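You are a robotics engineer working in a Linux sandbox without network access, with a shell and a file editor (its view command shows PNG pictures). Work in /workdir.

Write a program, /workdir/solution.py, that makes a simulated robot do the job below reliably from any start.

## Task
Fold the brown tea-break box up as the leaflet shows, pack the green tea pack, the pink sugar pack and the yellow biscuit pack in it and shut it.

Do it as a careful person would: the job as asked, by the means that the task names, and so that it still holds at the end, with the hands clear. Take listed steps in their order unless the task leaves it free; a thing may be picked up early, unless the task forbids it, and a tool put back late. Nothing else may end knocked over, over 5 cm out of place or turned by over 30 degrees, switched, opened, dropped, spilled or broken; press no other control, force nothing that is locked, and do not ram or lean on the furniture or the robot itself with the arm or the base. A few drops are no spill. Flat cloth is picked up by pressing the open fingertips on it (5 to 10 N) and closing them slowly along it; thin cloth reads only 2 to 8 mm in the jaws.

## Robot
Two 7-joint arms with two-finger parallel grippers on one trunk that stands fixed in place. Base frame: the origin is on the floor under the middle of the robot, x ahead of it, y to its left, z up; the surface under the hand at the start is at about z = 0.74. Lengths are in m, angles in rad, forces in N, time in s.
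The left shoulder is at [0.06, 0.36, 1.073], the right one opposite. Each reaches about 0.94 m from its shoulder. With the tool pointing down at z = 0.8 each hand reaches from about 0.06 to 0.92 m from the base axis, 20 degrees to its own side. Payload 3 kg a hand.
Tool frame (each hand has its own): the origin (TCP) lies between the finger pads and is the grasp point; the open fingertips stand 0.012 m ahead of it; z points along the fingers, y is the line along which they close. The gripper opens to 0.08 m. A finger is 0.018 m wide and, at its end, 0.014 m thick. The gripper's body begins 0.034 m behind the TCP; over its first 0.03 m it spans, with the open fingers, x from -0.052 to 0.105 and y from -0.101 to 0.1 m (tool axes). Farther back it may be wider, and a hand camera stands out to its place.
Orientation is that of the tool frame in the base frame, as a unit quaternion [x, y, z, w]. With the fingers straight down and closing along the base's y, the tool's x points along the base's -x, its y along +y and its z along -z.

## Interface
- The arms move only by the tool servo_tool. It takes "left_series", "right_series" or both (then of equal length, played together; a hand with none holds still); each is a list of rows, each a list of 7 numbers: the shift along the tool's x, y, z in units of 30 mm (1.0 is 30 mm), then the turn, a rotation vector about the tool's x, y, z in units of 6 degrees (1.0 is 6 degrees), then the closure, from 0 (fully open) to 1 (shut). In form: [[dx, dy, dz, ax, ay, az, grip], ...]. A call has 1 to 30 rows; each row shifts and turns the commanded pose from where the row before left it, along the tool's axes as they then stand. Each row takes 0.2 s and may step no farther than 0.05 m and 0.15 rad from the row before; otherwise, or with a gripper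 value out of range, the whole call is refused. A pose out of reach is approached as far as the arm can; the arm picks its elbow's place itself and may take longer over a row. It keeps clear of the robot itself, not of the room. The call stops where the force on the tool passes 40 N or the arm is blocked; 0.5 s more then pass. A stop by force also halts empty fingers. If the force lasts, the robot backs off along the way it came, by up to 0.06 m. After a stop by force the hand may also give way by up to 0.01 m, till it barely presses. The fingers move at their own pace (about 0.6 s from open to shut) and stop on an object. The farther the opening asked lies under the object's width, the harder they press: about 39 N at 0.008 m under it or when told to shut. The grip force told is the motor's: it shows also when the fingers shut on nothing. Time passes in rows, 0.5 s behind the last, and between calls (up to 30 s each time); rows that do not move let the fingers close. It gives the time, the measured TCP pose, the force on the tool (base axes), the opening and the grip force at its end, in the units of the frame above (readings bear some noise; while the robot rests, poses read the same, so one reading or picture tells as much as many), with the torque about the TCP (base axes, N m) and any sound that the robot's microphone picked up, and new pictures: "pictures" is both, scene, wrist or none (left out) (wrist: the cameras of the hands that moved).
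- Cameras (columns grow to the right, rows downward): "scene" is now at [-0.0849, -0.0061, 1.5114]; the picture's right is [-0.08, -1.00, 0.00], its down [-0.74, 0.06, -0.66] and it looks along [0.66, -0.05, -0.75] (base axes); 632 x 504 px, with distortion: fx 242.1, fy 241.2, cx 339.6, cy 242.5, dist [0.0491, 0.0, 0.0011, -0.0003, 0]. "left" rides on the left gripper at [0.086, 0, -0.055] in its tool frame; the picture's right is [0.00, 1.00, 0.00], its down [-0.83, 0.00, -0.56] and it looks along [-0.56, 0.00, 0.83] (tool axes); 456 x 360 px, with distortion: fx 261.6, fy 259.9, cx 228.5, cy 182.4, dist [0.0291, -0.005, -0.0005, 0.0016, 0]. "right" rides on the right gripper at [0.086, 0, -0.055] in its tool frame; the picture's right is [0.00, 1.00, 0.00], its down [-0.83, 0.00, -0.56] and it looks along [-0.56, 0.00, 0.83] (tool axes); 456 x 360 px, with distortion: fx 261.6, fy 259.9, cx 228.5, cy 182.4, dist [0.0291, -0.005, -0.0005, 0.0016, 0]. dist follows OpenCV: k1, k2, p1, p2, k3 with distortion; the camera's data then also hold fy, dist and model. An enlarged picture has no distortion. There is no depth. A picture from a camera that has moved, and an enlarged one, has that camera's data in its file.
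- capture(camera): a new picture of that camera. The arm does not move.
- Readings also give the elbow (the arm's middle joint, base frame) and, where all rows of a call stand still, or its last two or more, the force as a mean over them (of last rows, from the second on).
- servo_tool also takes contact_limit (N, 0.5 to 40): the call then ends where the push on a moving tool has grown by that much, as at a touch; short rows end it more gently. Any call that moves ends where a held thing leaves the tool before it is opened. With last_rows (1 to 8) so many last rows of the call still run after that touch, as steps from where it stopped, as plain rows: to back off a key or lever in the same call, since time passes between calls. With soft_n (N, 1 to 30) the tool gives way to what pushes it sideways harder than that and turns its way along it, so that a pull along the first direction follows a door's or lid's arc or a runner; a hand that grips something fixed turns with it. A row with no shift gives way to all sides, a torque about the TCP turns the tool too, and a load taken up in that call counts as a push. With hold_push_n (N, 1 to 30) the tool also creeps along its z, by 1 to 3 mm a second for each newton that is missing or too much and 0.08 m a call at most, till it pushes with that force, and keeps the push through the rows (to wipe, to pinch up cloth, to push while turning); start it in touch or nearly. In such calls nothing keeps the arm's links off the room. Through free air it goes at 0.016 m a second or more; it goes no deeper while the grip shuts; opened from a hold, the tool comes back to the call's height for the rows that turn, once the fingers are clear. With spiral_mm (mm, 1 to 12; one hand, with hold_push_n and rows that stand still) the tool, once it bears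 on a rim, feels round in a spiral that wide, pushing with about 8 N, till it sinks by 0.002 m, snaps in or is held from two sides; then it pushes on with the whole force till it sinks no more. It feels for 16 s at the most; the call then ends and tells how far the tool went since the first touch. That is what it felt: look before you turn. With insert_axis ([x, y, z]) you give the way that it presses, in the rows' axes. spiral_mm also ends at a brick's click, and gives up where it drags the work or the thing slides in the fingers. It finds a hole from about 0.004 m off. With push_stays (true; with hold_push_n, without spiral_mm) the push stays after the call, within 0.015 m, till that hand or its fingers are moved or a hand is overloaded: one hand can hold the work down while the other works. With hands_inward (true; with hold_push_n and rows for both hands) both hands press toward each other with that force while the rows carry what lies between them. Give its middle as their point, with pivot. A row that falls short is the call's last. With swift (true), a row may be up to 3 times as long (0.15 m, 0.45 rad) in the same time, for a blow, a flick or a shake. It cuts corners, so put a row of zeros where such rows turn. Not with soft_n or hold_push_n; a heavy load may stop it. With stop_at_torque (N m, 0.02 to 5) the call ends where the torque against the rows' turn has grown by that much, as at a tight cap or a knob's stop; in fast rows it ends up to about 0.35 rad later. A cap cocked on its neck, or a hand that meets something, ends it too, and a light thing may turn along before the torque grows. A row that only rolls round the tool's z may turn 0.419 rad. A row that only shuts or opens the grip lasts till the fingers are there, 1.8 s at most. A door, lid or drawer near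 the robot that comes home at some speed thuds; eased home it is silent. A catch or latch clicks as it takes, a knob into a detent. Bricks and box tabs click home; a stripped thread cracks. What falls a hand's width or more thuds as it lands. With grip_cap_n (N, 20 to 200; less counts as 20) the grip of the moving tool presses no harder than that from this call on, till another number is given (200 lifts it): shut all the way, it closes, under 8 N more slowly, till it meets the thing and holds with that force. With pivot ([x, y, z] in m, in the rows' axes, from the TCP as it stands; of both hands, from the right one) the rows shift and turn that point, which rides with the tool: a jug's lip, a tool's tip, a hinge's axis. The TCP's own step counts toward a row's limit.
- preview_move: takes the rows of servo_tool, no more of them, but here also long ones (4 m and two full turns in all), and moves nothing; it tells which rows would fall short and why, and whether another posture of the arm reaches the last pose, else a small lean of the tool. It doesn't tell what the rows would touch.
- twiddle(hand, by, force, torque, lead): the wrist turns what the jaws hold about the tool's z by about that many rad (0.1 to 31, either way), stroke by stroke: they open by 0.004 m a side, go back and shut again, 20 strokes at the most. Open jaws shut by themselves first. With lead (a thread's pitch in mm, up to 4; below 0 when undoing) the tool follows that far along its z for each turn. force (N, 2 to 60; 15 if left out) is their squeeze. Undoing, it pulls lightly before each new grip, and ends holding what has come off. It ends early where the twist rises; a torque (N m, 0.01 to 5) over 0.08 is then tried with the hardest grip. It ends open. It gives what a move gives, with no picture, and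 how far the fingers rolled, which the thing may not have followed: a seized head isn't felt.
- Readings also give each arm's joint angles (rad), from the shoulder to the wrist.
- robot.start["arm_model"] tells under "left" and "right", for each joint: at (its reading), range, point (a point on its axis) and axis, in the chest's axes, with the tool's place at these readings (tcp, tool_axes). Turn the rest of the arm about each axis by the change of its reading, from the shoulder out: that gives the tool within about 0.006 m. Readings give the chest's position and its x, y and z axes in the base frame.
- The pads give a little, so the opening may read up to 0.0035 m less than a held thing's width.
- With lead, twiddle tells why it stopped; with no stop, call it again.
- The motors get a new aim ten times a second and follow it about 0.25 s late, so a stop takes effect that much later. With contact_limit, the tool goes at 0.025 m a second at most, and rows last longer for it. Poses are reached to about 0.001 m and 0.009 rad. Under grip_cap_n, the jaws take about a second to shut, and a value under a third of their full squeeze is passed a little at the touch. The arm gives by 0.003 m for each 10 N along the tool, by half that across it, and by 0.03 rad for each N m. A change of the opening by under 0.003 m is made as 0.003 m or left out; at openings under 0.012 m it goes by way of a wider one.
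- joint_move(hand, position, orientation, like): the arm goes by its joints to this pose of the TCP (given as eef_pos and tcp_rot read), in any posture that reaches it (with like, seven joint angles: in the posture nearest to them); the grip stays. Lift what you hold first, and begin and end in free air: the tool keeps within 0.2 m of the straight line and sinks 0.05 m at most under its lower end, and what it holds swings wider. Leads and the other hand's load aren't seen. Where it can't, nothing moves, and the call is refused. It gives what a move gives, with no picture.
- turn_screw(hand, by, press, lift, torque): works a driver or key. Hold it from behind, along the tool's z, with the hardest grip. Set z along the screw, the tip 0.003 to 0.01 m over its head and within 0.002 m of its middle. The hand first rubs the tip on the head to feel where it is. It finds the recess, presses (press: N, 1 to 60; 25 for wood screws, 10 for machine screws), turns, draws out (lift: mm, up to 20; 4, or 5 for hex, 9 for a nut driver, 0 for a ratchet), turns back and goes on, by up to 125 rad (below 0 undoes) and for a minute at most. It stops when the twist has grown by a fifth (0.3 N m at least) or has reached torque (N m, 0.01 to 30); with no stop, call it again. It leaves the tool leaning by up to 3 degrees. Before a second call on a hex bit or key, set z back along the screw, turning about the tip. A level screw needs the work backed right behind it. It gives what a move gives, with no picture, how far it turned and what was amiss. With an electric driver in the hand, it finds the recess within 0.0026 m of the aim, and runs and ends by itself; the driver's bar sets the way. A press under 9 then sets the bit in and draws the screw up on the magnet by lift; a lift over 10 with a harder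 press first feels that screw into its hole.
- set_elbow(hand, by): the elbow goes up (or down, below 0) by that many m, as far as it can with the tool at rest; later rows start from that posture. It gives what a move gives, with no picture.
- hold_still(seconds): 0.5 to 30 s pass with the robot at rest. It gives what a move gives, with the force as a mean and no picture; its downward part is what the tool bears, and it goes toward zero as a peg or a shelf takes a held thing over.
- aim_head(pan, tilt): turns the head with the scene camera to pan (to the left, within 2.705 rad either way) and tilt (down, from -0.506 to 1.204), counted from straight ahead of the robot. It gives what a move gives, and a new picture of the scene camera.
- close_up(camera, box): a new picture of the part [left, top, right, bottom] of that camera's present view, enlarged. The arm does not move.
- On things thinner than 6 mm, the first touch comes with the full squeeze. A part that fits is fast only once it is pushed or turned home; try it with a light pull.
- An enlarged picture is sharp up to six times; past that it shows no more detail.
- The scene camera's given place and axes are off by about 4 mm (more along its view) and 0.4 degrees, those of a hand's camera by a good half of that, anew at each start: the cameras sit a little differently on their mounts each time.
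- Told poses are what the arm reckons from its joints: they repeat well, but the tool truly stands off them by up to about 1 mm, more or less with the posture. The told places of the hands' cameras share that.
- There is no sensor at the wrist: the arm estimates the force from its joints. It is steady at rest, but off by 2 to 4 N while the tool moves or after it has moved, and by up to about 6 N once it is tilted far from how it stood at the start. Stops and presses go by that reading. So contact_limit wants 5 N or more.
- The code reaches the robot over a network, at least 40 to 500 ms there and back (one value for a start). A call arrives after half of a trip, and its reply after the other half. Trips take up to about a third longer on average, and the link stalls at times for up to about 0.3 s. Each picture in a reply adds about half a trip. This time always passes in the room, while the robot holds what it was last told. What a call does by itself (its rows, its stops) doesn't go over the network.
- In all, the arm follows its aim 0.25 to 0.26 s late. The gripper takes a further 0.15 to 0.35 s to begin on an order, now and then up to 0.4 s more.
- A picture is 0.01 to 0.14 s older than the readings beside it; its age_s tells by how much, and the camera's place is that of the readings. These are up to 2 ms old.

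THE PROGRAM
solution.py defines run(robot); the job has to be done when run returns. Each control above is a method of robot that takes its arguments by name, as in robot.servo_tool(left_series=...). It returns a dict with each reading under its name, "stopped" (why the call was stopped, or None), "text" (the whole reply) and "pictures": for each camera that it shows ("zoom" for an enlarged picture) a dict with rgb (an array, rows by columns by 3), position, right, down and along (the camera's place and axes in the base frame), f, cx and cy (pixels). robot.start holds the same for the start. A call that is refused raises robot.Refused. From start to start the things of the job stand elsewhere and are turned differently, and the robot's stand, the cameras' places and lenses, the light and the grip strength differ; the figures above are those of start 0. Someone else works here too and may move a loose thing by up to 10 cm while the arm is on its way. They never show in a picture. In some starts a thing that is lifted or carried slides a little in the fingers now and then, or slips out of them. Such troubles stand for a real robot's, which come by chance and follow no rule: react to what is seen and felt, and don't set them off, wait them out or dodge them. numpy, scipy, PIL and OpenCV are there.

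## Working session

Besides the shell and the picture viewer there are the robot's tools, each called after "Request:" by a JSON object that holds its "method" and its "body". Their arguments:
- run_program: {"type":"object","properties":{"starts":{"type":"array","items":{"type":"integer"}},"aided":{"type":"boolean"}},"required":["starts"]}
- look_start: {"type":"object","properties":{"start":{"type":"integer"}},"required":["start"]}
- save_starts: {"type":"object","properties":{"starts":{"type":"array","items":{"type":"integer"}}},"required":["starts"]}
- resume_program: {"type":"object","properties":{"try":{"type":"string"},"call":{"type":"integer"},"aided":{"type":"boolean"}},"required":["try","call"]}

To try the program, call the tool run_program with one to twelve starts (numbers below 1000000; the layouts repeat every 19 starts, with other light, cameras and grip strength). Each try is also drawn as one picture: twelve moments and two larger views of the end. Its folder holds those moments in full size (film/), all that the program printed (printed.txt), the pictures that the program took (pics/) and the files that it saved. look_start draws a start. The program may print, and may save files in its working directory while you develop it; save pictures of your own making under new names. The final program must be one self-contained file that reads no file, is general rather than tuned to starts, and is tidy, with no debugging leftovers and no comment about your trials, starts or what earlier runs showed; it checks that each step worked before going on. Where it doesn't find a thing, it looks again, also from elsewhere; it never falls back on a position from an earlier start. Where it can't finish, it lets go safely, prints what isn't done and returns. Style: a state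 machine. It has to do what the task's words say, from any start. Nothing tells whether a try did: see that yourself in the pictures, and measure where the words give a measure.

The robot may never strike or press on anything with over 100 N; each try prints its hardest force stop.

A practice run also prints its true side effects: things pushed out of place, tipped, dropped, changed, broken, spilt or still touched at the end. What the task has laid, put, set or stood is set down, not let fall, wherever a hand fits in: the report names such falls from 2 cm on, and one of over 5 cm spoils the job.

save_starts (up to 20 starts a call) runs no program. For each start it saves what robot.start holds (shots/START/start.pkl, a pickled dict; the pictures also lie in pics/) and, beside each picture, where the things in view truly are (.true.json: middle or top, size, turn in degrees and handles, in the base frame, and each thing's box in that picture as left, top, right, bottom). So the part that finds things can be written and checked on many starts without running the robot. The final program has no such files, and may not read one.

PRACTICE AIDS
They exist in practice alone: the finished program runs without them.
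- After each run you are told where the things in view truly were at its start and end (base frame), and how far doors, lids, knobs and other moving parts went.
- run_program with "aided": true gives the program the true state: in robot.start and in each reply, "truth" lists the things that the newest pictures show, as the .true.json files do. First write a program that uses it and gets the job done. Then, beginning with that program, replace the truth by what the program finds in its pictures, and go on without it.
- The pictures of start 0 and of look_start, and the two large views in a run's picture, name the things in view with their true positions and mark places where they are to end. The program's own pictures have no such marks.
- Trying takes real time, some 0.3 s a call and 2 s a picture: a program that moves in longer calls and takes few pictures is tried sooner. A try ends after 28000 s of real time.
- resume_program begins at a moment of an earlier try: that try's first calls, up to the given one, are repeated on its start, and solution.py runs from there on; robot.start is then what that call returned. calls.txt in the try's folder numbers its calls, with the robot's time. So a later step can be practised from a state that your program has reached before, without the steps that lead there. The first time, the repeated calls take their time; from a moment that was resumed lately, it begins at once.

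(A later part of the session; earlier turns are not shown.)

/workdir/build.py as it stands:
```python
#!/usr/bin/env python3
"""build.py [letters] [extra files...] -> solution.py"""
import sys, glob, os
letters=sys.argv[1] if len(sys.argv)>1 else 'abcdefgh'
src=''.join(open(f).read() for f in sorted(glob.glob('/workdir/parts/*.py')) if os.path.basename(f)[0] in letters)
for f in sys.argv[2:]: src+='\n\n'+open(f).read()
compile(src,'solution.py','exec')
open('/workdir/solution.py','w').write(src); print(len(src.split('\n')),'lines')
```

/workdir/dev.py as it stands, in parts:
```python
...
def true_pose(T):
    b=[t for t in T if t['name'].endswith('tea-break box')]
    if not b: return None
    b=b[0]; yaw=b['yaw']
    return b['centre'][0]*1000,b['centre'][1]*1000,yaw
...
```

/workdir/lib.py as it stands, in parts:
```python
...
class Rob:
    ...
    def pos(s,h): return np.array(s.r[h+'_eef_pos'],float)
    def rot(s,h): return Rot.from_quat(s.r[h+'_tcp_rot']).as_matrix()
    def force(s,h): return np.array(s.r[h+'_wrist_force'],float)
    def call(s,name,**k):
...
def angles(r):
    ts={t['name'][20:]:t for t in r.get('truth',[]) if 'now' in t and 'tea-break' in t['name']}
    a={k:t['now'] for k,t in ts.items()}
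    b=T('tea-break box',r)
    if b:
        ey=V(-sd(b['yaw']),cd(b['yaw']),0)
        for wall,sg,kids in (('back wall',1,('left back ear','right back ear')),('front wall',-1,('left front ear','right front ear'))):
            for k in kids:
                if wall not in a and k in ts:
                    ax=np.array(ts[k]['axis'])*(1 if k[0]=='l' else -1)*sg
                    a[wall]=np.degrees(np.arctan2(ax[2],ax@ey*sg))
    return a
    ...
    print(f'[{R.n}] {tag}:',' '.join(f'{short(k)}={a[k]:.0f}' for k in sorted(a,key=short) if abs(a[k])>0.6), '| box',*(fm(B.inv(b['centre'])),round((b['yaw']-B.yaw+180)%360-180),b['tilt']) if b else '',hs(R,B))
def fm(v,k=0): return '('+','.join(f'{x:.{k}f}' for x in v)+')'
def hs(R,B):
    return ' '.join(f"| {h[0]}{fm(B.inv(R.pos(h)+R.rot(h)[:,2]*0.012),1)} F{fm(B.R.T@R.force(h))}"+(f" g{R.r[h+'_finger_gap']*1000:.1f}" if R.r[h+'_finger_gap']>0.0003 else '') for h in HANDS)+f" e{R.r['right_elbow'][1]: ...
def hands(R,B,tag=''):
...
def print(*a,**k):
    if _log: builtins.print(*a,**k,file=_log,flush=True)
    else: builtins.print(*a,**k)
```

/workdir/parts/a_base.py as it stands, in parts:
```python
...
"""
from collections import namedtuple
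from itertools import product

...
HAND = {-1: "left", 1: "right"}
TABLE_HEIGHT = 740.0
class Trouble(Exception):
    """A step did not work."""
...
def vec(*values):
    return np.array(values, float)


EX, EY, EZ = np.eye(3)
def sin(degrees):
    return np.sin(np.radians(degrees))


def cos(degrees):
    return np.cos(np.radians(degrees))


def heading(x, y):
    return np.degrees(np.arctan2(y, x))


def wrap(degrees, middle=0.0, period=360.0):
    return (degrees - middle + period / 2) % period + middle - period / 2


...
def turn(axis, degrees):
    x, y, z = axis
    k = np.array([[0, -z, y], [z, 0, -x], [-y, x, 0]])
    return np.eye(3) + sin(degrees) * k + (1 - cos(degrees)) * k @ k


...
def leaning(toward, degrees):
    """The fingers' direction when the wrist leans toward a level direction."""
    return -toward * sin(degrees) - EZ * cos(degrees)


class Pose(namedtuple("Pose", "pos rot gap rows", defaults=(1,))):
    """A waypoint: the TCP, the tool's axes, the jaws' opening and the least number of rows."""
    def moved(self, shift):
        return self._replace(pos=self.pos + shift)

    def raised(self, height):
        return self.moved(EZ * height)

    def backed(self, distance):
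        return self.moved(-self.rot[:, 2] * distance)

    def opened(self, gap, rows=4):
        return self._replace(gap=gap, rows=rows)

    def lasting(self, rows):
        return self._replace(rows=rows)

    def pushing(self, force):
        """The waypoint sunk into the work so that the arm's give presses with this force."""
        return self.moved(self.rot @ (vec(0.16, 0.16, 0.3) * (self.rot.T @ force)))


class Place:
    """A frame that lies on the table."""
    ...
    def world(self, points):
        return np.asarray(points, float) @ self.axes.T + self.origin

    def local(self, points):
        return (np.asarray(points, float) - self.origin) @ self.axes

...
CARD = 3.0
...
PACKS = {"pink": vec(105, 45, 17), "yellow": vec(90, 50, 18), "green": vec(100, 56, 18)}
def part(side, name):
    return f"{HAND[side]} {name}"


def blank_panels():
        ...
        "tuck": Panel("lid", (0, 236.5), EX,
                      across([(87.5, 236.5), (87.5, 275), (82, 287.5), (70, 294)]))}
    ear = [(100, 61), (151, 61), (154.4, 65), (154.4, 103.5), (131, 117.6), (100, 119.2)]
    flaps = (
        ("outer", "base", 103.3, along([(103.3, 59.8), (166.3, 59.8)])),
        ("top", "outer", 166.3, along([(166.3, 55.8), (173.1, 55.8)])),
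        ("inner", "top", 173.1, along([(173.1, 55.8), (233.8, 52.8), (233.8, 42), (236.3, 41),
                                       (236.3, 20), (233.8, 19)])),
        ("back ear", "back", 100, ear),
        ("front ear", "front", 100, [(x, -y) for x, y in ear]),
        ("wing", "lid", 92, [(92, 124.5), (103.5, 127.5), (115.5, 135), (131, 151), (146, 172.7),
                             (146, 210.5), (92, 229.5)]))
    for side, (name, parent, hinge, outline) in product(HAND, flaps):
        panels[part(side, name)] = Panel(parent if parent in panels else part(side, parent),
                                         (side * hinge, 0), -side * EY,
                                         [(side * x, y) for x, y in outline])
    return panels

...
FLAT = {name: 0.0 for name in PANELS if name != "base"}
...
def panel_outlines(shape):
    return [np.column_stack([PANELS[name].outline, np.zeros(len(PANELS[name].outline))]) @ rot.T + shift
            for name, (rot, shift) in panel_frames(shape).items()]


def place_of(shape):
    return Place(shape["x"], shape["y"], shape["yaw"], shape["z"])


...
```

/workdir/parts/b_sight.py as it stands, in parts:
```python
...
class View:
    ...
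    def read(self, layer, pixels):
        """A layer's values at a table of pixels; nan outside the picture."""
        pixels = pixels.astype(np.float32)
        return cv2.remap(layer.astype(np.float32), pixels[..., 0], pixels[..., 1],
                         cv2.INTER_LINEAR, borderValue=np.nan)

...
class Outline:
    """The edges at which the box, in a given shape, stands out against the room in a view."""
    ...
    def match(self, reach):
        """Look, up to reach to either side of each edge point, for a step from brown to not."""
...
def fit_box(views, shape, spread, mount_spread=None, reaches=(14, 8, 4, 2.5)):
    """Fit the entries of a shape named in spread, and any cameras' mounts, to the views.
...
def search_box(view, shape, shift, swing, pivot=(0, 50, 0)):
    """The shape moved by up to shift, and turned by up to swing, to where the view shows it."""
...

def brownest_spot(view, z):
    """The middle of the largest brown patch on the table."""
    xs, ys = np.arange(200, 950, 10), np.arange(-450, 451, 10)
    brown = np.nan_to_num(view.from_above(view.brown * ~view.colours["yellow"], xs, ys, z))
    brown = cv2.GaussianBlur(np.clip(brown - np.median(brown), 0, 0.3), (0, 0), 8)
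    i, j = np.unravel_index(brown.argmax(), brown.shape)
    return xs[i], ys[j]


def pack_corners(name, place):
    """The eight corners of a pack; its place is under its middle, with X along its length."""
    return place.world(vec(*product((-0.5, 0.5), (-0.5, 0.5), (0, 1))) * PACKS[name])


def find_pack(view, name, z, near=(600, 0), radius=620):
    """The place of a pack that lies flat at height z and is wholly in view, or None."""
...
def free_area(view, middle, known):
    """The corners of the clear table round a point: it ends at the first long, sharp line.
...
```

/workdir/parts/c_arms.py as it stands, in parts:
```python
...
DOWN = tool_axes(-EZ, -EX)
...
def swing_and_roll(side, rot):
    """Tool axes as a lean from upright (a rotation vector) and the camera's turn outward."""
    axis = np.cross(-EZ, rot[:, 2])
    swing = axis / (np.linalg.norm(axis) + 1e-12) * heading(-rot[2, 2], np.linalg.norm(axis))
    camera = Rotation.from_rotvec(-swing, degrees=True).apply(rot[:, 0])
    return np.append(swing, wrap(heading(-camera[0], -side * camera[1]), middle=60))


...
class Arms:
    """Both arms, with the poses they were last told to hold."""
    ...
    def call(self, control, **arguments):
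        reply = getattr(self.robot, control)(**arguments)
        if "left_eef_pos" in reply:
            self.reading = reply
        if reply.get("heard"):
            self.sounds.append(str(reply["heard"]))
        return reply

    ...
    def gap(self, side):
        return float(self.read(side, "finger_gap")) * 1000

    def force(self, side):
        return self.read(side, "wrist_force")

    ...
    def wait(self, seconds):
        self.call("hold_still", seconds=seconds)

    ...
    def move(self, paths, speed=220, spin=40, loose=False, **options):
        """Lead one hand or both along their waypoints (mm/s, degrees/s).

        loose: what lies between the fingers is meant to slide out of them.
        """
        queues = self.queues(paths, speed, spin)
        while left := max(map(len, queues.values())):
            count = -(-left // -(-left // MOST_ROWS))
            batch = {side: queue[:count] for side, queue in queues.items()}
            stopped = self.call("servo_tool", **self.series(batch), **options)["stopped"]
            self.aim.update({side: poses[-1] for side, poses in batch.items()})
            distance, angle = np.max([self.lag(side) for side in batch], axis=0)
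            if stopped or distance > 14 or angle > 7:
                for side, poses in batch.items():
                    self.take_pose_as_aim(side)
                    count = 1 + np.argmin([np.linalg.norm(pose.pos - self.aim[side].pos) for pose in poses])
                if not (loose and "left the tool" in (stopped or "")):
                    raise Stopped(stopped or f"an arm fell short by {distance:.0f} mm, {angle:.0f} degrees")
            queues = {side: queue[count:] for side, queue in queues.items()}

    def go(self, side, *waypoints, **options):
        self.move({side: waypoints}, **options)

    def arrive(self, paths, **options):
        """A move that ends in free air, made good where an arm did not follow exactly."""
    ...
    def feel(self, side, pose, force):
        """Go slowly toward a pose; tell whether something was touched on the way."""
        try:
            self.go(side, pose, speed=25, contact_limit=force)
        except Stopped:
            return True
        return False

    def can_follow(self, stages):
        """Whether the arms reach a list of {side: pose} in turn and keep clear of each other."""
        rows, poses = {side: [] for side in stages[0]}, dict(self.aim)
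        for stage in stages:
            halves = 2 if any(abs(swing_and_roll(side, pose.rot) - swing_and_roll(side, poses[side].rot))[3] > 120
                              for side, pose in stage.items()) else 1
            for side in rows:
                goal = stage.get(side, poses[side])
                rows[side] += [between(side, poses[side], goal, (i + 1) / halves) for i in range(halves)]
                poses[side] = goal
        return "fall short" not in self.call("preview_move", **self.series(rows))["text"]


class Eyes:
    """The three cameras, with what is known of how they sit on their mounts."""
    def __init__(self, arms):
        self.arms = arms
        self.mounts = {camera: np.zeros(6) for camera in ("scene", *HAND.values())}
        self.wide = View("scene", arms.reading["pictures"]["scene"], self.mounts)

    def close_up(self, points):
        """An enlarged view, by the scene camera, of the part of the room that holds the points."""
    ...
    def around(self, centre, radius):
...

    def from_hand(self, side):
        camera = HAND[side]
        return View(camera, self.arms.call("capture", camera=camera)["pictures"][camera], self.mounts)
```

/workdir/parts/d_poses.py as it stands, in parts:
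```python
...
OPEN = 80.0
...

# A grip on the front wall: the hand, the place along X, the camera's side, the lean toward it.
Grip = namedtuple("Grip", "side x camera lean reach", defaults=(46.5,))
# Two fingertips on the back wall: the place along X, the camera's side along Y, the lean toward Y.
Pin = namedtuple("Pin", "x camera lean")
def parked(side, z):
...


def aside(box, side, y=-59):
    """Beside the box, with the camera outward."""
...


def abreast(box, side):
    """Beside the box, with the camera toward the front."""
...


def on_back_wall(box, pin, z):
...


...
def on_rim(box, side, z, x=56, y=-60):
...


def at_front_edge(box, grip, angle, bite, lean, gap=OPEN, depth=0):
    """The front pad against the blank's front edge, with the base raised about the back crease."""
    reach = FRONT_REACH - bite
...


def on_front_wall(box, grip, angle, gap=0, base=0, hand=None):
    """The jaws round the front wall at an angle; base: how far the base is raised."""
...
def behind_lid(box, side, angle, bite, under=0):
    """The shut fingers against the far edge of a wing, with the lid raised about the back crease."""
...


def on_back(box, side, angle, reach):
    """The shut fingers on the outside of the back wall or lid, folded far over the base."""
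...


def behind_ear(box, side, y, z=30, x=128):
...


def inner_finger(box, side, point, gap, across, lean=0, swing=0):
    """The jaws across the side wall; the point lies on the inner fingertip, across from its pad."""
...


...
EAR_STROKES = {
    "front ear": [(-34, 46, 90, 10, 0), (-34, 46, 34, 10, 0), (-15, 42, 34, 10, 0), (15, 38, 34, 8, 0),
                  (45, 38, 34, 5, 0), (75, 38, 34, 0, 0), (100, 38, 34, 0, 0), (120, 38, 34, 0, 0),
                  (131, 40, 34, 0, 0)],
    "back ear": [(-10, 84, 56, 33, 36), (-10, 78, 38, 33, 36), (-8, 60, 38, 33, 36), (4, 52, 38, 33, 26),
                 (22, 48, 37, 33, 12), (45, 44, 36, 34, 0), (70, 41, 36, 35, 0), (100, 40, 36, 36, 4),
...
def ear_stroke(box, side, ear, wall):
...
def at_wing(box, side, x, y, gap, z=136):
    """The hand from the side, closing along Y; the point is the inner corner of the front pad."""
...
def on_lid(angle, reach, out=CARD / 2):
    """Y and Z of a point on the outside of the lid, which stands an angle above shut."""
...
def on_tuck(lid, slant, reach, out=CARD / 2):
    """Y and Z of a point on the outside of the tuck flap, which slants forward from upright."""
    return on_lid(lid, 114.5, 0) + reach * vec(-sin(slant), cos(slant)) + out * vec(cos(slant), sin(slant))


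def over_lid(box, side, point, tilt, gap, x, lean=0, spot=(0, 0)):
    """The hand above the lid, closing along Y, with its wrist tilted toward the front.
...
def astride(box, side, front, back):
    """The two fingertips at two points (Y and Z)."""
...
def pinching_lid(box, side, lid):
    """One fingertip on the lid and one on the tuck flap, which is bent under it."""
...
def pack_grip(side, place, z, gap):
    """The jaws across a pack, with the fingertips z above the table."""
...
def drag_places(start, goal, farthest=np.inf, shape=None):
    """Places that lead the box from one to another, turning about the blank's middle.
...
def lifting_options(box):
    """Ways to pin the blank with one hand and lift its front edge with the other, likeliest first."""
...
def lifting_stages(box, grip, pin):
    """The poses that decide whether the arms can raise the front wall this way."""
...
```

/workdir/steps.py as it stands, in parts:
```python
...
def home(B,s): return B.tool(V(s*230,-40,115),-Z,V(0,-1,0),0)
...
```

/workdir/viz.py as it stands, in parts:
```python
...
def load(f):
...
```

```bash
cd /workdir; python3 - <<'EOF'
s=open('/workdir/parts/a_base.py').read()
s=s.replace("from collections import namedtuple\n","from collections import Counter, namedtuple\nfrom enum import Enum\n")
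open('/workdir/parts/a_base.py','w').write(s)
s=open('/workdir/parts/b_sight.py').read()
s=s.replace('''def brownest_spot(''','''def search_crease(views, shape, crease, angles):
    """The shape with one crease at that one of the angles which the views bear out best."""
    def score(angle):
        outlines = [Outline(view, {**shape, crease: angle}) for view in views]
        for outline in outlines:
            outline.match(7)
        return sum(outline.seen.sum() - 0.3 * len(outline.seen) for outline in outlines)

    return {**shape, crease: max(angles, key=score)}


def brownest_spot(''')
open('/workdir/parts/b_sight.py','w').write(s)
EOF
cat > parts/e_job.py <<'EOF'


# ------------------------------------------------------------------------------------ the job

class State(Enum):
    SURVEY = "find the blank and the packs"
    CLEAR_TABLE = "make room for folding"
    FRONT_WALL = "fold the front wall up"
    PLACE_BLANK = "turn the blank square"
    BACK_WALL = "fold the back wall up"
    EARS = "fold the four ears in"
    SIDE_WALLS = "roll the side walls over the ears till they click"
    PACK = "lay the three packs in the box"
    WINGS = "fold the lid's wings and tuck flap"
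    SHUT = "shut the lid"
    DONE = "done"


class Moved(Trouble):
    """A thing is no longer where it was seen."""


MOUNT_SPREAD = {"scene": (4, 4, 6, 0.4, 0.4, 0.4), "left": (2.4,) * 3 + (0.24,) * 3,
                "right": (2.4,) * 3 + (0.24,) * 3}
# How each pack goes in, side by side: X on the way down and at the release, the hand's tilt toward X,
# and the fingertips' height at the pick and at the release.  The second one pushes the first home.
Slot = namedtuple("Slot", "down_x final_x tilt pick_z final_z")
SLOTS = {"pink": Slot(-42, -49, 12, 6, 17), "yellow": Slot(8, -14, 0, 9, 23), "green": Slot(46, 46, -12, 6, 17)}
CARRY_Z = 36


class Job:
    """What is known about the things, and one method for each state, which gives the next state."""

    def __init__(self, robot):
        self.arms = Arms(robot)
        self.eyes = Eyes(self.arms)
        self.shape, self.area, self.packs = None, None, {}
        self.grip, self.held_at, self.pins, self.carrier = None, None, set(), None
        self.locked, self.packed = set(), set()

    @property
    def box(self):
        return place_of(self.shape)

    @property
    def table(self):
        return self.shape["z"] if self.shape else TABLE_HEIGHT

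    def work_place(self, y=0.0, room=215):
        """A place square to the robot that leaves this much room behind the base's middle."""
        return Place(min(530, self.area[1, 0] - room), y, -90, self.table)

    def flat_place(self):
        return self.work_place(room=312)

    # ---- looking

    def box_views(self, hands=(), margin=35):
        points = np.concatenate(panel_outlines(self.shape))
        shifts = margin * vec((1, 1, 0), (1, -1, 0), (-1, 1, 0), (-1, -1, 0))
        scene = self.eyes.close_up((points[:, None] + shifts).reshape(-1, 3))
        return [scene] + [self.eyes.from_hand(side) for side in hands]

    def fit(self, views, shape, unsure):
        for crease, angles in unsure.items():
            shape = search_crease(views, shape, crease, angles)
        spread = {crease: 5.0 if shape[crease] or crease in unsure else 1.0 for crease in FLAT}
        return fit_box(views, shape, dict(x=8, y=8, yaw=3, **spread))

    def look(self, hands=(), unsure=None, share=0.55):
        """Measure the box anew.  unsure: for creases that may stand anyhow, the angles to try."""
        for lost in (False, True):
            views = self.box_views(hands, margin=130 if lost else 35)
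            shape = search_box(views[0], self.shape, 120, 40) if lost else self.shape
            fit = self.fit(views, shape, unsure or {})
            found, sought = sum(fit.support.values())
            if found > share * sought and max(fit.doubt["x"], fit.doubt["y"], 2 * fit.doubt["yaw"]) < 1:
                self.shape = fit.shape
                return views
        raise Trouble("the box is not seen clearly")

    def confirm_box(self, hands):
        """With the hands poised over the box, make sure that it has not been moved meanwhile."""
        before = self.box
        self.look(hands, share=0.3)
        if np.linalg.norm(self.box.origin - before.origin) > 5 or abs(wrap(self.box.yaw - before.yaw)) > 2:
            raise Moved("the box was moved")
        return self.box

    def locate(self, name):
        """Find a pack on the table: where it was, anywhere, and at last with the hands' cameras."""
        def views():
            if name in self.packs:
                yield self.eyes.around(self.packs[name].origin, 180)
            self.park()
            yield self.eyes.whole_table()
            for x, roll in ((420, 0), (600, 0), (600, 120)):
                self.arms.move({side: [Pose(vec(x, -side * 300, self.table + 290),
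                                            turn(EZ, side * roll) @ DOWN, OPEN)] for side in HAND})
                yield from map(self.eyes.from_hand, HAND)

        for view in views():
            if place := find_pack(view, name, self.table):
                self.packs[name] = place
                return place
        raise Trouble(f"the {name} pack is not found")

    # ---- holding and letting go

    def park(self, *sides):
        """Take the hands up and out of the way, outward first so that they pass clear of the box."""
        paths = {}
        for side in sides or HAND:
            aim, goal = self.arms.aim[side], parked(side, self.table)
            if np.linalg.norm(aim.pos - goal.pos) > 5:
                outside = vec(aim.pos[0], -side * max(-side * aim.pos[1], 320), max(aim.pos[2], goal.pos[2] - 60))
                paths[side] = [aim._replace(pos=outside, rows=1), goal]
        if paths:
            self.arms.move(paths)

    def pin(self, side, pose_at, top, force):
        """Press with the fingertips on something whose top is at a height."""
        self.pins.add(side)
        self.arms.go(side, pose_at(top + 13))
        self.arms.go(side, pose_at(top + 3.5), speed=40)
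        before = self.arms.force(side)[2]
        self.arms.go(side, pose_at(top).pushing(force), speed=12)
        if self.arms.force(side)[2] - before < 0.35 * -force[2]:
            raise Trouble("the fingertips do not bear on the card")

    def unpin(self, side, height=70):
        aim = self.arms.aim[side].lasting(1)
        self.arms.go(side, aim.raised(12), speed=25)
        self.arms.go(side, aim.raised(height))
        self.pins.discard(side)

    def holding(self, angle=None, gap=0):
        return on_front_wall(self.held_at, self.grip, angle or self.shape["front"], gap)

    def take_front(self, grip, angle):
        """Grip the front wall, coming from the front where the wall is locked upright."""
        box = self.box
        over = on_front_wall(box, grip, angle, 50).backed(50)
        way = [aside(box, grip.side, -115), over.moved(box.way(0, -56))] if self.locked else [over.raised(60)]
        self.arms.arrive({grip.side: way + [over]})
        box = self.confirm_box([grip.side])
        self.arms.go(grip.side, on_front_wall(box, grip, angle, 50), speed=80)
        self.grip, self.held_at, self.shape["front"] = grip, box, angle
        self.arms.go(grip.side, self.holding().lasting(6))
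        if not 1.2 < self.arms.gap(grip.side) < 7:
            raise Trouble("the front wall is not between the fingers")

    def drag(self, places, angle):
        """Slide the box over the table by its front wall, and set it down."""
        side = self.grip.side
        self.arms.go(side, *(on_front_wall(place, self.grip, angle).raised(1) for place in places),
                     speed=90, spin=22)
        self.held_at = place = places[-1]
        self.shape.update(x=place.origin[0], y=place.origin[1], yaw=wrap(place.yaw), front=angle)
        self.seat()

    def seat(self):
        """Lower the gripped wall till the base bears on the table; that tells where it is gripped."""
        side = self.grip.side
        if self.arms.gap(side) < 1.2 or not self.arms.feel(side, self.holding().raised(-16), 6):
            raise Trouble("the front wall has slipped from the fingers")
        height = self.held_at.local(self.arms.pose(side).pos)[2] - CARD / 2
        self.grip = self.grip._replace(reach=height / sin(self.shape["front"]))

    def release_front(self):
        side, box = self.grip.side, self.held_at
        self.arms.go(side, self.holding(), speed=30, loose=True)
        free = self.holding(gap=40).lasting(4)
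        over = free.backed(50).lasting(1)
        way = [over.moved(box.way(0, -56)), aside(box, side, -115)] if self.locked else [over.raised(60)]
        self.grip = None
        self.arms.go(side, free, over, *way, loose=True)
        if not self.locked:
            self.shape["front"] = min(self.shape["front"], 72)

    def hold_box(self, side, y, x=68, lean=10):
        """With one hand, bring the box to the work place and hold it down there by its front wall."""
        if self.grip and self.grip.side == side:
            return
        if self.grip:
            self.release_front()
        self.park()
        self.look(unsure={} if self.locked else {"front": range(50, 95, 5)})
        grip, goal = Grip(side, side * x, side, lean), self.work_place(y)
        angles = [90] if self.locked else [max(self.shape["front"], least) for least in (55, 72, 80, 88)]
        reachable = (angle for angle in angles
                     if self.arms.can_follow([{side: on_front_wall(self.box, grip, angle).backed(d)} for d in (50, 0)]))
        self.take_front(grip, next(reachable, angles[-1]))
        self.drag(drag_places(self.held_at, goal), 90 if self.locked else 80)
        self.arms.go(side, self.holding().pushing(-22 * EZ), speed=15)

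    def pick(self, name, z):
        """Grip a pack across its width and lift it; gives the hand."""
        place, width = self.locate(name), PACKS[name][1]
        side = 1 if place.origin[1] < 0 else -1
        self.park(side)
        hover = pack_grip(side, place, 65, OPEN)
        self.arms.arrive({side: [hover.raised(175), hover]})
        seen = find_pack(self.eyes.from_hand(side), name, self.table, place.origin, 200)
        if not seen or np.linalg.norm(seen.origin - place.origin) > 12 or abs(wrap(seen.yaw - place.yaw, 0, 180)) > 8:
            raise Moved(f"the {name} pack was moved")
        self.packs[name] = seen
        self.arms.go(side, pack_grip(side, seen, 32, OPEN), speed=120)
        if self.arms.feel(side, pack_grip(side, seen, z, OPEN), 10):
            raise Moved(f"the fingers came down on the {name} pack")
        self.arms.go(side, pack_grip(side, seen, z, 0).lasting(6))
        self.carrier = side
        self.check_load(name)
        self.arms.go(side, pack_grip(side, seen, CARRY_Z, 0), speed=100)
        return side

    def check_load(self, name):
        if abs(self.arms.gap(self.carrier) - PACKS[name][1] + 1.2) > 3.5:
            raise Trouble(f"the {name} pack is not in the fingers")

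    def set_down(self):
        """Lower the carried pack till it bears, and let it go."""
        side = self.carrier
        aim = self.arms.aim[side].lasting(1)
        if self.arms.gap(side) > 10:
            self.arms.feel(side, aim.raised(self.table + 14 - aim.pos[2]), 6)
        free = self.arms.aim[side].opened(min(self.arms.gap(side) + 14, OPEN))
        self.arms.go(side, free, free.backed(70).lasting(1), loose=True)
        self.carrier = None

    def let_go(self):
        """Release whatever the hands hold or press, and take them clear."""
        if self.carrier:
            self.set_down()
        for side in HAND:
            if side not in self.pins and not (self.grip and self.grip.side == side):
                aim = self.arms.aim[side].lasting(1)
                if aim.pos[2] < self.table + 235:
                    free = aim.opened(max(aim.gap, 30))
                    self.arms.go(side, free, free.backed(90).lasting(1), speed=90, loose=True)
                self.park(side)
        for side in list(self.pins):
            self.unpin(side)
        if self.grip:
            self.release_front()
        self.park()

    # ---- the states

    def survey(self):
        """Find the blank, and learn from several views of it how the cameras sit."""
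        self.arms.move({side: [parked(side, TABLE_HEIGHT)] for side in HAND})
        table = self.eyes.whole_table()
        x, y = brownest_spot(table, TABLE_HEIGHT)
        shape = search_box(table, dict(FLAT, x=x - 50, y=y, z=TABLE_HEIGHT, yaw=-90), 70, 180)
        shape = fit_box([table], shape, dict(x=20, y=20, yaw=8)).shape
        middle = place_of(shape).world((0, 60, 0))
        views = [self.eyes.around(middle, 270)]
        for ahead, roll in ((-40, 0), (40, 170)):
            self.arms.move({side: [Pose(middle + (ahead, -side * 180, 170), turn(EZ, side * roll) @ DOWN, OPEN)]
                            for side in HAND})
            views += map(self.eyes.from_hand, HAND)
        self.arms.move({side: [parked(side, TABLE_HEIGHT)] for side in HAND})
        table = self.eyes.whole_table()
        for free in (dict(z=10), {}):
            for mount in self.eyes.mounts.values():
                mount[:] = 0
            fit = fit_box(views + [table], shape, dict(x=20, y=20, yaw=3, **free), MOUNT_SPREAD,
                          reaches=(20, 14, 8, 4, 2.5, 2.5))
            if abs(fit.shape["z"] - TABLE_HEIGHT) > 7:
                break
        found, sought = sum(fit.support.values())
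        if found < 0.88 * sought:
            raise Moved("the views of the blank do not agree")
        self.shape = fit.shape
        self.packs = {name: find_pack(table, name, self.table) or self.locate(name) for name in PACKS}
        things = panel_outlines(self.shape) + [pack_corners(*pack) for pack in self.packs.items()]
        self.area = free_area(table, self.box.origin, things)
        return State.CLEAR_TABLE

    def clear_table(self):
        """Move aside the packs that lie where the blank or the fingers will pass."""
        places = drag_places(self.box, self.flat_place(), self.area[1, 0] - 15, self.shape)
        places += [self.work_place(y, room) for y in (-50, 50) for room in (215, 312)]
        outlines = []
        for index, place in enumerate(places):
            upright = {"back": 90} if index >= len(places) - 4 else {}
            outlines += panel_outlines(dict(self.shape, x=place.origin[0], y=place.origin[1], yaw=place.yaw, **upright))
        outlines.append(self.work_place().world([(x, y, 0) for x in (-270, 270) for y in (-60, 0)]))
        room = Room(outlines)
        for name, place in self.packs.items():
            if room.clearance(pack_points(name, place)) > 8:
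                continue
            others = Room([pack_corners(*pack) for pack in self.packs.items() if pack[0] != name])
            if spot := parking_spot(name, place, room, others, self.area):
                side = self.pick(name, 6)
                self.arms.go(side, pack_grip(side, spot, CARRY_Z, 0), pack_grip(side, spot, 20, 0), speed=150)
                self.check_load(name)
                self.set_down()
                self.packs[name] = spot
                self.arms.go(side, self.arms.aim[side].raised(100))
                self.park(side)
        return State.FRONT_WALL

    def front_wall(self):
        """Raise the base by the front edge, grip the front wall and bring it down upright."""
        self.look(unsure={"back": range(0, 30, 3), "front": range(0, 80, 8)})
        if self.shape["front"] > 45:
            return State.PLACE_BLANK
        arms, box = self.arms, self.box
        ways = (way for way in lifting_options(box)[:8] if arms.can_follow(lifting_stages(box, *way)))
        grip, pin = next(ways, (None, None))
        if not grip:
            raise Trouble("the arms cannot both reach the blank")
        side = grip.side
        arms.arrive({hand: [pose] for hand, pose in lifting_stages(box, grip, pin)[0].items()})
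        box = self.confirm_box(HAND)

        def edge(*arguments, **options):
            return at_front_edge(box, grip, *arguments, **options)

        self.pin(-side, lambda z: on_back_wall(box, pin, z), CARD, box.way(0, -pin.lean / 8, -28))
        rest, bite = max(self.shape["back"], 9), 0.5
        if self.shape["back"] < 6:
            arms.go(side, edge(0, -6, 3).raised(14))
            arms.go(side, edge(0, -6, 3).raised(4), speed=40)
            arms.go(side, edge(0, -6, 3).raised(-0.5), speed=12)
            idle, bite = arms.force(side), 2.2
            for angle in (0, 0, 2, 5, 9, 14, 20, 26, 32):
                arms.go(side, edge(angle, bite, 3 + 0.4 * angle), speed=np.interp(angle, [0, 14], [12, 50]))
                push = (arms.force(side) - idle) @ box.way(0, -cos(angle), sin(angle))
                bite += np.clip((6.5 - push) / 4, -1, 1.5)
            if bite > 8:
                raise Trouble("the front edge slipped off the finger")
            arms.wait(4)
            bite -= 2.5
            arms.go(side, edge(24, bite, 16), edge(17, bite - 3, 18), edge(12, -15, 20), speed=80)
        arms.go(side, edge(rest + 3, -15, 20), edge(rest, -11, 20, depth=20), speed=80)
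        arms.go(side, edge(rest, bite, 20, depth=20), speed=30)
        arms.go(side, *(edge(rest + share * (39 - rest), bite, 20 + 2 * share, depth=20 + 5 * share)
                        for share in (0.25, 0.5, 0.75, 1)), speed=50)
        arms.go(side, *(edge(39, bite, 22, gap, 25) for gap in range(72, -1, -8)),
                edge(39, bite + 3, 22, 0, 25).lasting(3))
        if arms.gap(side) < 1.2:
            raise Trouble("the front wall is not between the fingers")
        self.grip, self.held_at = grip._replace(reach=50), box
        self.unpin(-side)
        self.park(-side)
        arms.go(side, *(on_front_wall(box, self.grip, angle, base=base)
                        for base, angle in ((30, 72), (23, 80), (15, 88), (4, 90))), speed=80)
        self.shape.update(front=90, back=13)
        self.seat()
        arms.go(side, *map(self.holding, (100, 110, 120)), speed=80, spin=23)
        arms.wait(7)
        arms.go(side, *map(self.holding, (105, 90, 75)), speed=100)
        self.shape["front"] = 75
        self.release_front()
        self.park()
        self.shape["front"] = 63
        self.look(unsure={"back": range(0, 30, 3), "front": range(0, 80, 8)})
        if self.shape["front"] < 45:
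            raise Trouble("the front wall does not stay up")
        return State.PLACE_BLANK

    def place_blank(self):
        """Slide the blank square in front of the robot, with new grips where one will not do."""
        self.look()
        box, goal = self.box, self.flat_place()
        if abs(wrap(box.yaw - goal.yaw)) < 5 and np.linalg.norm(box.origin - goal.origin) < 30:
            return State.BACK_WALL
        places = drag_places(box, goal, self.area[1, 0] - 15, self.shape)
        for grip, angle, count in dragging_options(places, self.shape["front"]):
            stages = [on_front_wall(box, grip, angle).backed(50), on_front_wall(box, grip, angle)]
            stages += [on_front_wall(place, grip, 85) for place in places[:count][::-3][::-1]]
            if self.arms.can_follow([{grip.side: pose} for pose in stages]):
                self.take_front(grip, angle)
                self.drag([self.held_at] + places[1:count], 85)
                self.release_front()
                self.park()
                return State.PLACE_BLANK
        raise Trouble("no hand can turn the blank")

    def back_wall(self):
        """Hold a flap down, swing the lid up and press the back wall far over the base."""
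        self.look(unsure={"back": range(0, 110, 4)})
        arms, box, start = self.arms, self.box, self.shape["back"]
        if start > 85:
            return State.EARS
        start = start if start < 30 else min(start - 6, 65)
        arms.arrive({-1: [on_flap(box, -1, 70)], 1: [behind_lid(box, 1, start, -14).raised(110)]})
        box = self.confirm_box(HAND)
        self.pin(-1, lambda z: on_flap(box, -1, z), CARD, -22 * EZ)

        def lid(angle, bite=3):
            return behind_lid(box, 1, angle, bite, under=12 * (angle < 65))

        arms.go(1, lid(start, -14), speed=120)
        arms.go(1, lid(start), speed=30)
        arms.go(1, *map(lid, np.linspace(start, max(start, 40), 4)), speed=60)
        arms.go(1, *(lid(angle) for angle in range(50, 141, 10) if angle > start), speed=120)
        arms.go(1, on_back(box, 1, 140, 140), on_back(box, 1, 138, 52), speed=80)
        for angle in (146, 152, 158, 164):
            arms.go(1, on_back(box, 1, angle, 52), speed=30)
            if arms.force(1)[2] > 22:
                break
        arms.wait(12)
        arms.go(1, on_back(box, 1, 138, 52), on_back(box, 1, 135, 140), *map(lid, range(130, 69, -10)), speed=120)
        arms.go(1, lid(70).moved(box.way(110, 10)))
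        self.unpin(-1, 110)
        self.park()
        self.shape.update({"back": 97, "lid": 2, "left back ear": -35, "right back ear": -35, "right wing": 5})
        self.look(unsure={"back": range(10, 110, 4)})
        if self.shape["back"] < 85:
            raise Trouble("the back wall does not stay up")
        return State.EARS

    def ears(self):
        """One hand holds the box; a finger of the other sweeps the ears of its side inward."""
        sides = [side for side in (1, -1) if min(self.shape[part(side, ear)] for ear in EAR_STROKES) < 70]
        if not sides:
            return State.SIDE_WALLS
        arms, side = self.arms, sides[0]
        self.hold_box(-side, 50 * side)
        self.look([-side], share=0.3)
        box = self.box
        if self.shape[part(side, "back ear")] < -8:
            arms.go(side, behind_ear(box, side, 108, 110, 215), behind_ear(box, side, 108, 45, 140))
            arms.go(side, behind_ear(box, side, 106), behind_ear(box, side, 42), speed=80)
            arms.wait(4)
            arms.go(side, behind_ear(box, side, 65), behind_ear(box, side, 65, 45, 175), speed=100)
            arms.go(side, aside(box, side))
            self.shape[part(side, "back ear")] = 10
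        arms.go(side, abreast(box, side))
        for ear, wall in (("front ear", self.shape["front"]), ("back ear", 90)):
            if self.shape[part(side, ear)] < 70:
                stroke = ear_stroke(box, side, ear, wall)
                arms.arrive({side: stroke[:1]})
                arms.go(side, *stroke[1:], speed=80, spin=29)
                arms.wait(5)
                arms.go(side, *stroke[-2:-6:-1], stroke[-5].moved(box.way(side * 50, -10, 50)), speed=150)
                self.shape[part(side, ear)] = 89
        self.shape["back"] = 87
        arms.go(side, abreast(box, side))
        self.look(HAND, share=0.3)
        return State.EARS

    def side_walls(self):
        """Lift a flap, roll it over the ears and squeeze it till its tabs click into the base."""
        sides = [side for side in (-1, 1) if side not in self.locked]
        if not sides:
            return State.PACK
        arms, side = self.arms, sides[0]
        self.hold_box(-side, 50 * side)
        arms.go(side, abreast(self.box, side))
        self.look(HAND, share=0.3)
        box, wall = self.box, 90 if self.locked else 80

        def finger(x, z):
            return inner_finger(box, side, (side * x, -30, z), 42, 14)

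        def jaws(x, z, gap):
            return box.pose((side * x, -30, z), -EZ, -EY, gap)

        if not self.locked:
            def on_ear(y, z):
                return inner_finger(box, side, (side * 108, y, z), 0, 0, lean=25)

            arms.go(side, on_ear(10, 90))
            arms.go(side, on_ear(20, 62), on_ear(18, 50), on_ear(20, 62), speed=35)
            arms.go(side, on_ear(10, 90), abreast(box, side))
        arms.arrive({side: [finger(244, 70), finger(244, 22)]})
        arms.move({side: [finger(244, 4)], -side: [self.holding(wall + 3).raised(22)]}, speed=50)
        idle, x = arms.force(side), 238.5
        while x > 233.5:
            x -= 1.3
            arms.go(side, finger(x, 4), speed=20)
            if (arms.force(side) - idle) @ box.way(side, 0) > 3.8:
                break
        arms.move({side: [finger(x - 1, 4), finger(x - 2.5, 4)],
                   -side: [self.holding(wall + 2).raised(11), self.holding(wall).pushing(-15 * EZ)]}, speed=30)
        arms.go(side, finger(x - 6, 14), finger(x - 13, 30), finger(205, 56), finger(180, 82), finger(150, 98),
                finger(125, 104), speed=55)
        self.shape["front"] = 90
        arms.move({side: [finger(116, 105), finger(110, 106)],
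                   -side: [self.holding((wall + 90) / 2), self.holding().pushing(-15 * EZ)]}, speed=50)
        arms.go(side, *(finger(102 + 38 * cos(a), 68 + 38 * sin(a)) for a in (90, 105, 120, 135)), speed=60)
        arms.go(side, jaws(100, 90, 42), jaws(86, 84, 42), jaws(87, 76, 50), jaws(87, 24, 50), speed=35)
        arms.sounds.clear()
        arms.go(side, jaws(89, 24, 34).lasting(3), jaws(93, 24, 26).lasting(2), jaws(96, 24, 18).lasting(2),
                jaws(100, 24, 0).lasting(6))
        for z in (18, 15, 13, 11):
            if "click" in str(arms.sounds) or arms.force(side)[2] > 31:
                break
            arms.go(side, jaws(100, z, 0), speed=12)
        arms.go(side, jaws(100, 22, 0), speed=30, loose=True)
        arms.go(side, jaws(100, 24, 30).lasting(4), jaws(100, 90, 30), abreast(box, side), loose=True)
        self.shape.update({part(side, "outer"): 90, part(side, "top"): 81, part(side, "inner"): 98, "back": 90})
        if "click" not in str(arms.sounds):
            raise Trouble(f"the {HAND[side]} wall's tabs did not click")
        self.locked.add(side)
        if len(self.locked) == 2:
            self.park(side)
            self.drag(drag_places(self.held_at, self.work_place()), 90)
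            self.release_front()
            self.park()
        return State.SIDE_WALLS

    def pack(self):
        """Lay the packs side by side on the base, clear of the walls where the lid's flaps go."""
        names = [name for name in SLOTS if name not in self.packed]
        if not names:
            return State.WINGS
        arms, name = self.arms, names[0]
        slot, (length, width, _) = SLOTS[name], PACKS[name]
        self.look()
        side = self.pick(name, slot.pick_z)
        box = self.box

        def carrying(x, y, z, tilt=slot.tilt, gap=0):
            return box.pose((x, y - 8, z), leaning(EX, tilt), -EY, gap)

        lane, aim = carrying(side * 305, -15, CARRY_Z, 0), arms.aim[side]
        outside = vec(aim.pos[0], -side * max(-side * aim.pos[1], -side * lane.pos[1]), aim.pos[2])
        arms.go(side, aim._replace(pos=outside), aim._replace(pos=lane.pos), lane, speed=180)
        self.check_load(name)
        self.look([side], share=0.3)
        box = self.box
        arms.arrive({side: [carrying(side * 240, -15, 95, 0), carrying(slot.down_x, 0, 95)]})
        self.check_load(name)
        self.eyes.from_hand(side)
        y = min(8, 56.5 - length / 2)
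        arms.go(side, carrying(slot.down_x, 0, 45), speed=60)
        arms.go(side, carrying(slot.down_x, 0, slot.final_z), carrying(slot.final_x, y, slot.final_z), speed=25)
        free = carrying(slot.final_x, y, slot.final_z, gap=width + 5)
        arms.go(side, free.lasting(5), free.backed(70), carrying(0, -10, 100, 0, OPEN), loose=True)
        self.carrier = None
        self.eyes.from_hand(side)
        arms.go(side, carrying(side * 300, -40, 150, 0, OPEN))
        self.park()
        self.packed.add(name)
        return State.PACK

    def wings(self):
        """Sweep each wing forward and pinch it against the lid; crease the tuck flap a little."""
        sides = [side for side in (-1, 1) if self.shape[part(side, "wing")] < 65]
        if not sides:
            return State.SHUT
        arms, side = self.arms, sides[0]
        first = len(sides) == 2
        self.hold_box(-side, 0, *((68, 10) if first else (30, 3)))
        arms.go(side, aside(self.box, side))
        self.look(HAND, share=0.3)
        box = self.box

        def wing(x, y, gap, z=136):
            return at_wing(box, side, x, y, gap, z)

        arms.arrive({side: [wing(190, -20, OPEN, 170), wing(185, 88, OPEN, 170), wing(132, 88, OPEN)]})
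        arms.go(side, wing(132, 62, OPEN), wing(127, 42, OPEN), wing(114, 27, 64), wing(98, 22, 45), speed=80)
        arms.go(side, wing(72, 24, 45), *(wing(72, 62 - gap, gap) for gap in (36, 32, 28, 24)),
                wing(72, 42, 20).lasting(4), speed=60)
        arms.wait(6)
        arms.go(side, wing(74, 30, 36).lasting(3), wing(125, 28, 36), wing(190, 0, 36, 170), speed=120, loose=True)
        self.shape[part(side, "wing")] = 82
        if first:
            def tuck(lid, slant, gap=0):
                return over_lid(box, side, on_tuck(lid, slant, 40, 0), slant, gap, 45, lean=10)

            over = tuck(90, 0, 40).raised(45)
            arms.arrive({side: [over.moved(box.way(side * 130, 0)), over]})
            arms.go(side, tuck(90, 0, 40), tuck(90, 0).lasting(6), speed=100)
            arms.go(side, tuck(96, 10), tuck(103, 21), tuck(110, 32), speed=80, spin=23)
            arms.wait(3)
            arms.go(side, tuck(100, 28), tuck(90, 24), tuck(85, 26), speed=80, spin=23)
            over = tuck(85, 26, 30).backed(45)
            arms.go(side, tuck(85, 26, 30).lasting(3), over, over.moved(box.way(side * 130, 0)), loose=True)
            self.shape["tuck"] = 21
        arms.go(side, aside(box, side))
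        self.look(HAND, share=0.3)
        return State.WINGS

    def shut(self):
        """Bend the tuck flap under, carry the lid down so that the flap goes in, and press it shut."""
        arms = self.arms
        if self.grip:
            self.release_front()
        self.park()
        self.look()
        box = self.box

        def palm(y, z):
            return over_lid(box, 1, (y, z + 6.5), 0, OPEN, 72, lean=20, spot=(0, -34))

        def on_flap(y, z, gap):
            return over_lid(box, 1, (y, z), -38, gap, 35, spot=(-1, 12))

        def closing(lid, y, z):
            return astride(box, 1, (y, z), on_lid(lid, 55))

        arms.arrive({-1: [on_rim(box, -1, 125, 150, -110), on_rim(box, -1, 95, y=-75)]})
        box = self.confirm_box([-1])
        self.pin(-1, lambda z: on_rim(box, -1, z), 63.5, -20 * EZ)
        arms.arrive({1: [palm(20, 295).moved(box.way(140, 0)), palm(52, 295), palm(52, 250)]})
        arms.go(1, palm(56, 222), palm(66, 203), palm(80, 186), palm(90, 175), speed=45)
        arms.wait(4)
        arms.go(1, palm(66, 186), palm(30, 196), palm(10, 208), palm(14, 212), palm(22, 265), speed=80)
        arms.go(1, on_flap(36, 222, 74))
        arms.go(1, on_flap(36, 200, 74), on_flap(32, 186, 74), on_flap(22, 174, 70), on_flap(16, 164, 66),
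                pinching_lid(box, 1, 86).lasting(4), pinching_lid(box, 1, 79), pinching_lid(box, 1, 72),
                speed=40, loose=True)
        arms.go(-1, on_rim(box, -1, 68), speed=20)
        arms.go(-1, on_rim(box, -1, 85, y=-80), on_rim(box, -1, 125, 250, -70))
        self.pins.clear()
        arms.go(1, *(pinching_lid(box, 1, lid).raised(-1) for lid in (64, 56, 48, 40, 32)),
                speed=50, spin=17, loose=True)
        arms.go(1, closing(26, -46, 72), closing(21, -48, 71), closing(16, -53, 72).lasting(2),
                closing(13, -60, 76).lasting(2), closing(10, -70, 80).lasting(2), closing(3, -72, 79),
                speed=20, spin=17, loose=True)
        arms.go(1, closing(-4, -72, 74), speed=10, loose=True)
        arms.wait(8)
        arms.go(1, closing(12, -72, 90), speed=20, loose=True)
        arms.go(1, closing(12, -72, 90).raised(80))
        self.park()
        self.shape.update({"lid": 91, "tuck": 90, "left wing": 90, "right wing": 90})
        self.look(unsure={"lid": range(0, 95, 5)})
        if self.shape["lid"] < 86:
            raise Trouble("the lid does not stay shut")
        return State.DONE

    def step(self, state):
        return getattr(self, state.name.lower())()


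def run(robot):
    job, state, setbacks = Job(robot), State.SURVEY, Counter()
    while state is not State.DONE:
        try:
            state = job.step(state)
        except (Trouble, robot.Refused) as trouble:
            print(f"Trying to {state.value}: {trouble}.")
            setbacks[state] += 1
            job.let_go()
            if setbacks[state] > 3:
                states = list(State)
                print("Not done:", "; ".join(left.value for left in states[states.index(state):-1]))
                return
EOF
cat >> parts/d_poses.py <<'EOF'


def dragging_options(places, wall):
    """Grips for sliding the box along places: the grip, the hand's angle, how many places it reaches."""
    options = []
    for side, camera, least in product(HAND, (-1, 1), (55, 78)):
        grip = Grip(side, side * 45, camera, 0)
        pose = on_front_wall(places[0], grip, 90)
        rolls = swing_and_roll(side, pose.rot)[3] + side * (vec(*(p.yaw for p in places)) - places[0].yaw)
        count = np.argmax(np.append(abs(rolls - 60) > 128, True))
        for part_way in {count, count // 2} - {0, 1}:
            rank = (part_way, -least, -side * pose.pos[1] - abs(rolls[0] - 60))
            options.append((rank, grip, max(wall, least), part_way))
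    return [option[1:] for option in sorted(options, reverse=True)]


class Room:
    """How far each spot of the table is from a set of outlines."""
    CELL, CORNER, CELLS = 4.0, vec(100, -800), (250, 400)

    def __init__(self, outlines):
        free = np.ones(self.CELLS, np.uint8)
        for points in outlines:
            cv2.fillConvexPoly(free, cv2.convexHull(self.cells(points)[:, ::-1].copy()), 0)
        self.distance = cv2.distanceTransform(free, cv2.DIST_L2, 3) * self.CELL

    def cells(self, points):
        return np.int32(np.clip((points[:, :2] - self.CORNER) / self.CELL + 0.5, 0, vec(*self.CELLS) - 1))

    def clearance(self, points):
        return self.distance[tuple(self.cells(points).T)].min()


def pack_points(name, place, fingers=0):
    """Points that cover a pack on the table and, if wanted, a strip for the fingers at each side."""
    length, width, _ = PACKS[name]
    points = [(x, y, 0) for x in np.linspace(-length, length, 9) / 2 for y in np.linspace(-width, width, 5) / 2]
    return place.world(points + [(x, y * (width / 2 + fingers), 0) for x in (-20, 0, 20) for y in (-1, 1)])


def parking_spot(name, place, room, others, area):
    """The nearest place on the same side of the table where a pack is out of the way, or None."""
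    side, spots = 1 if place.origin[1] < 0 else -1, []
    for x, y, yaw in product(range(380, 800, 10), range(190, 460, 10), (0, 90, place.yaw)):
        spot = Place(x, -side * y, yaw, place.origin[2])
        spots.append((np.linalg.norm(spot.origin - place.origin) + abs(wrap(yaw - place.yaw, 0, 180)) / 2, x, y, spot))
    for *_, spot in sorted(spots, key=lambda entry: entry[0]):
        points = pack_points(name, spot)
        on_table = (points[:, :2] > area[0] + (15, 60)).all() and (points[:, :2] < area[1] - 8).all()
        if on_table and room.clearance(points) > 16 and others.clearance(pack_points(name, spot, 32)) > 30:
            return spot
    return None
EOF
python3 - <<'EOF'
s=open('/workdir/parts/c_arms.py').read()
s=s.replace('''    def from_hand(self, side):''','''    def whole_table(self):
        return self.close_up([(x, y, TABLE_HEIGHT) for x in (230, 950) for y in (-600, 480)])

    def from_hand(self, side):''')
open('/workdir/parts/c_arms.py','w').write(s)
EOF
cat > devtail.py <<'EOF'
# ---------------------------------------------------------------- development only
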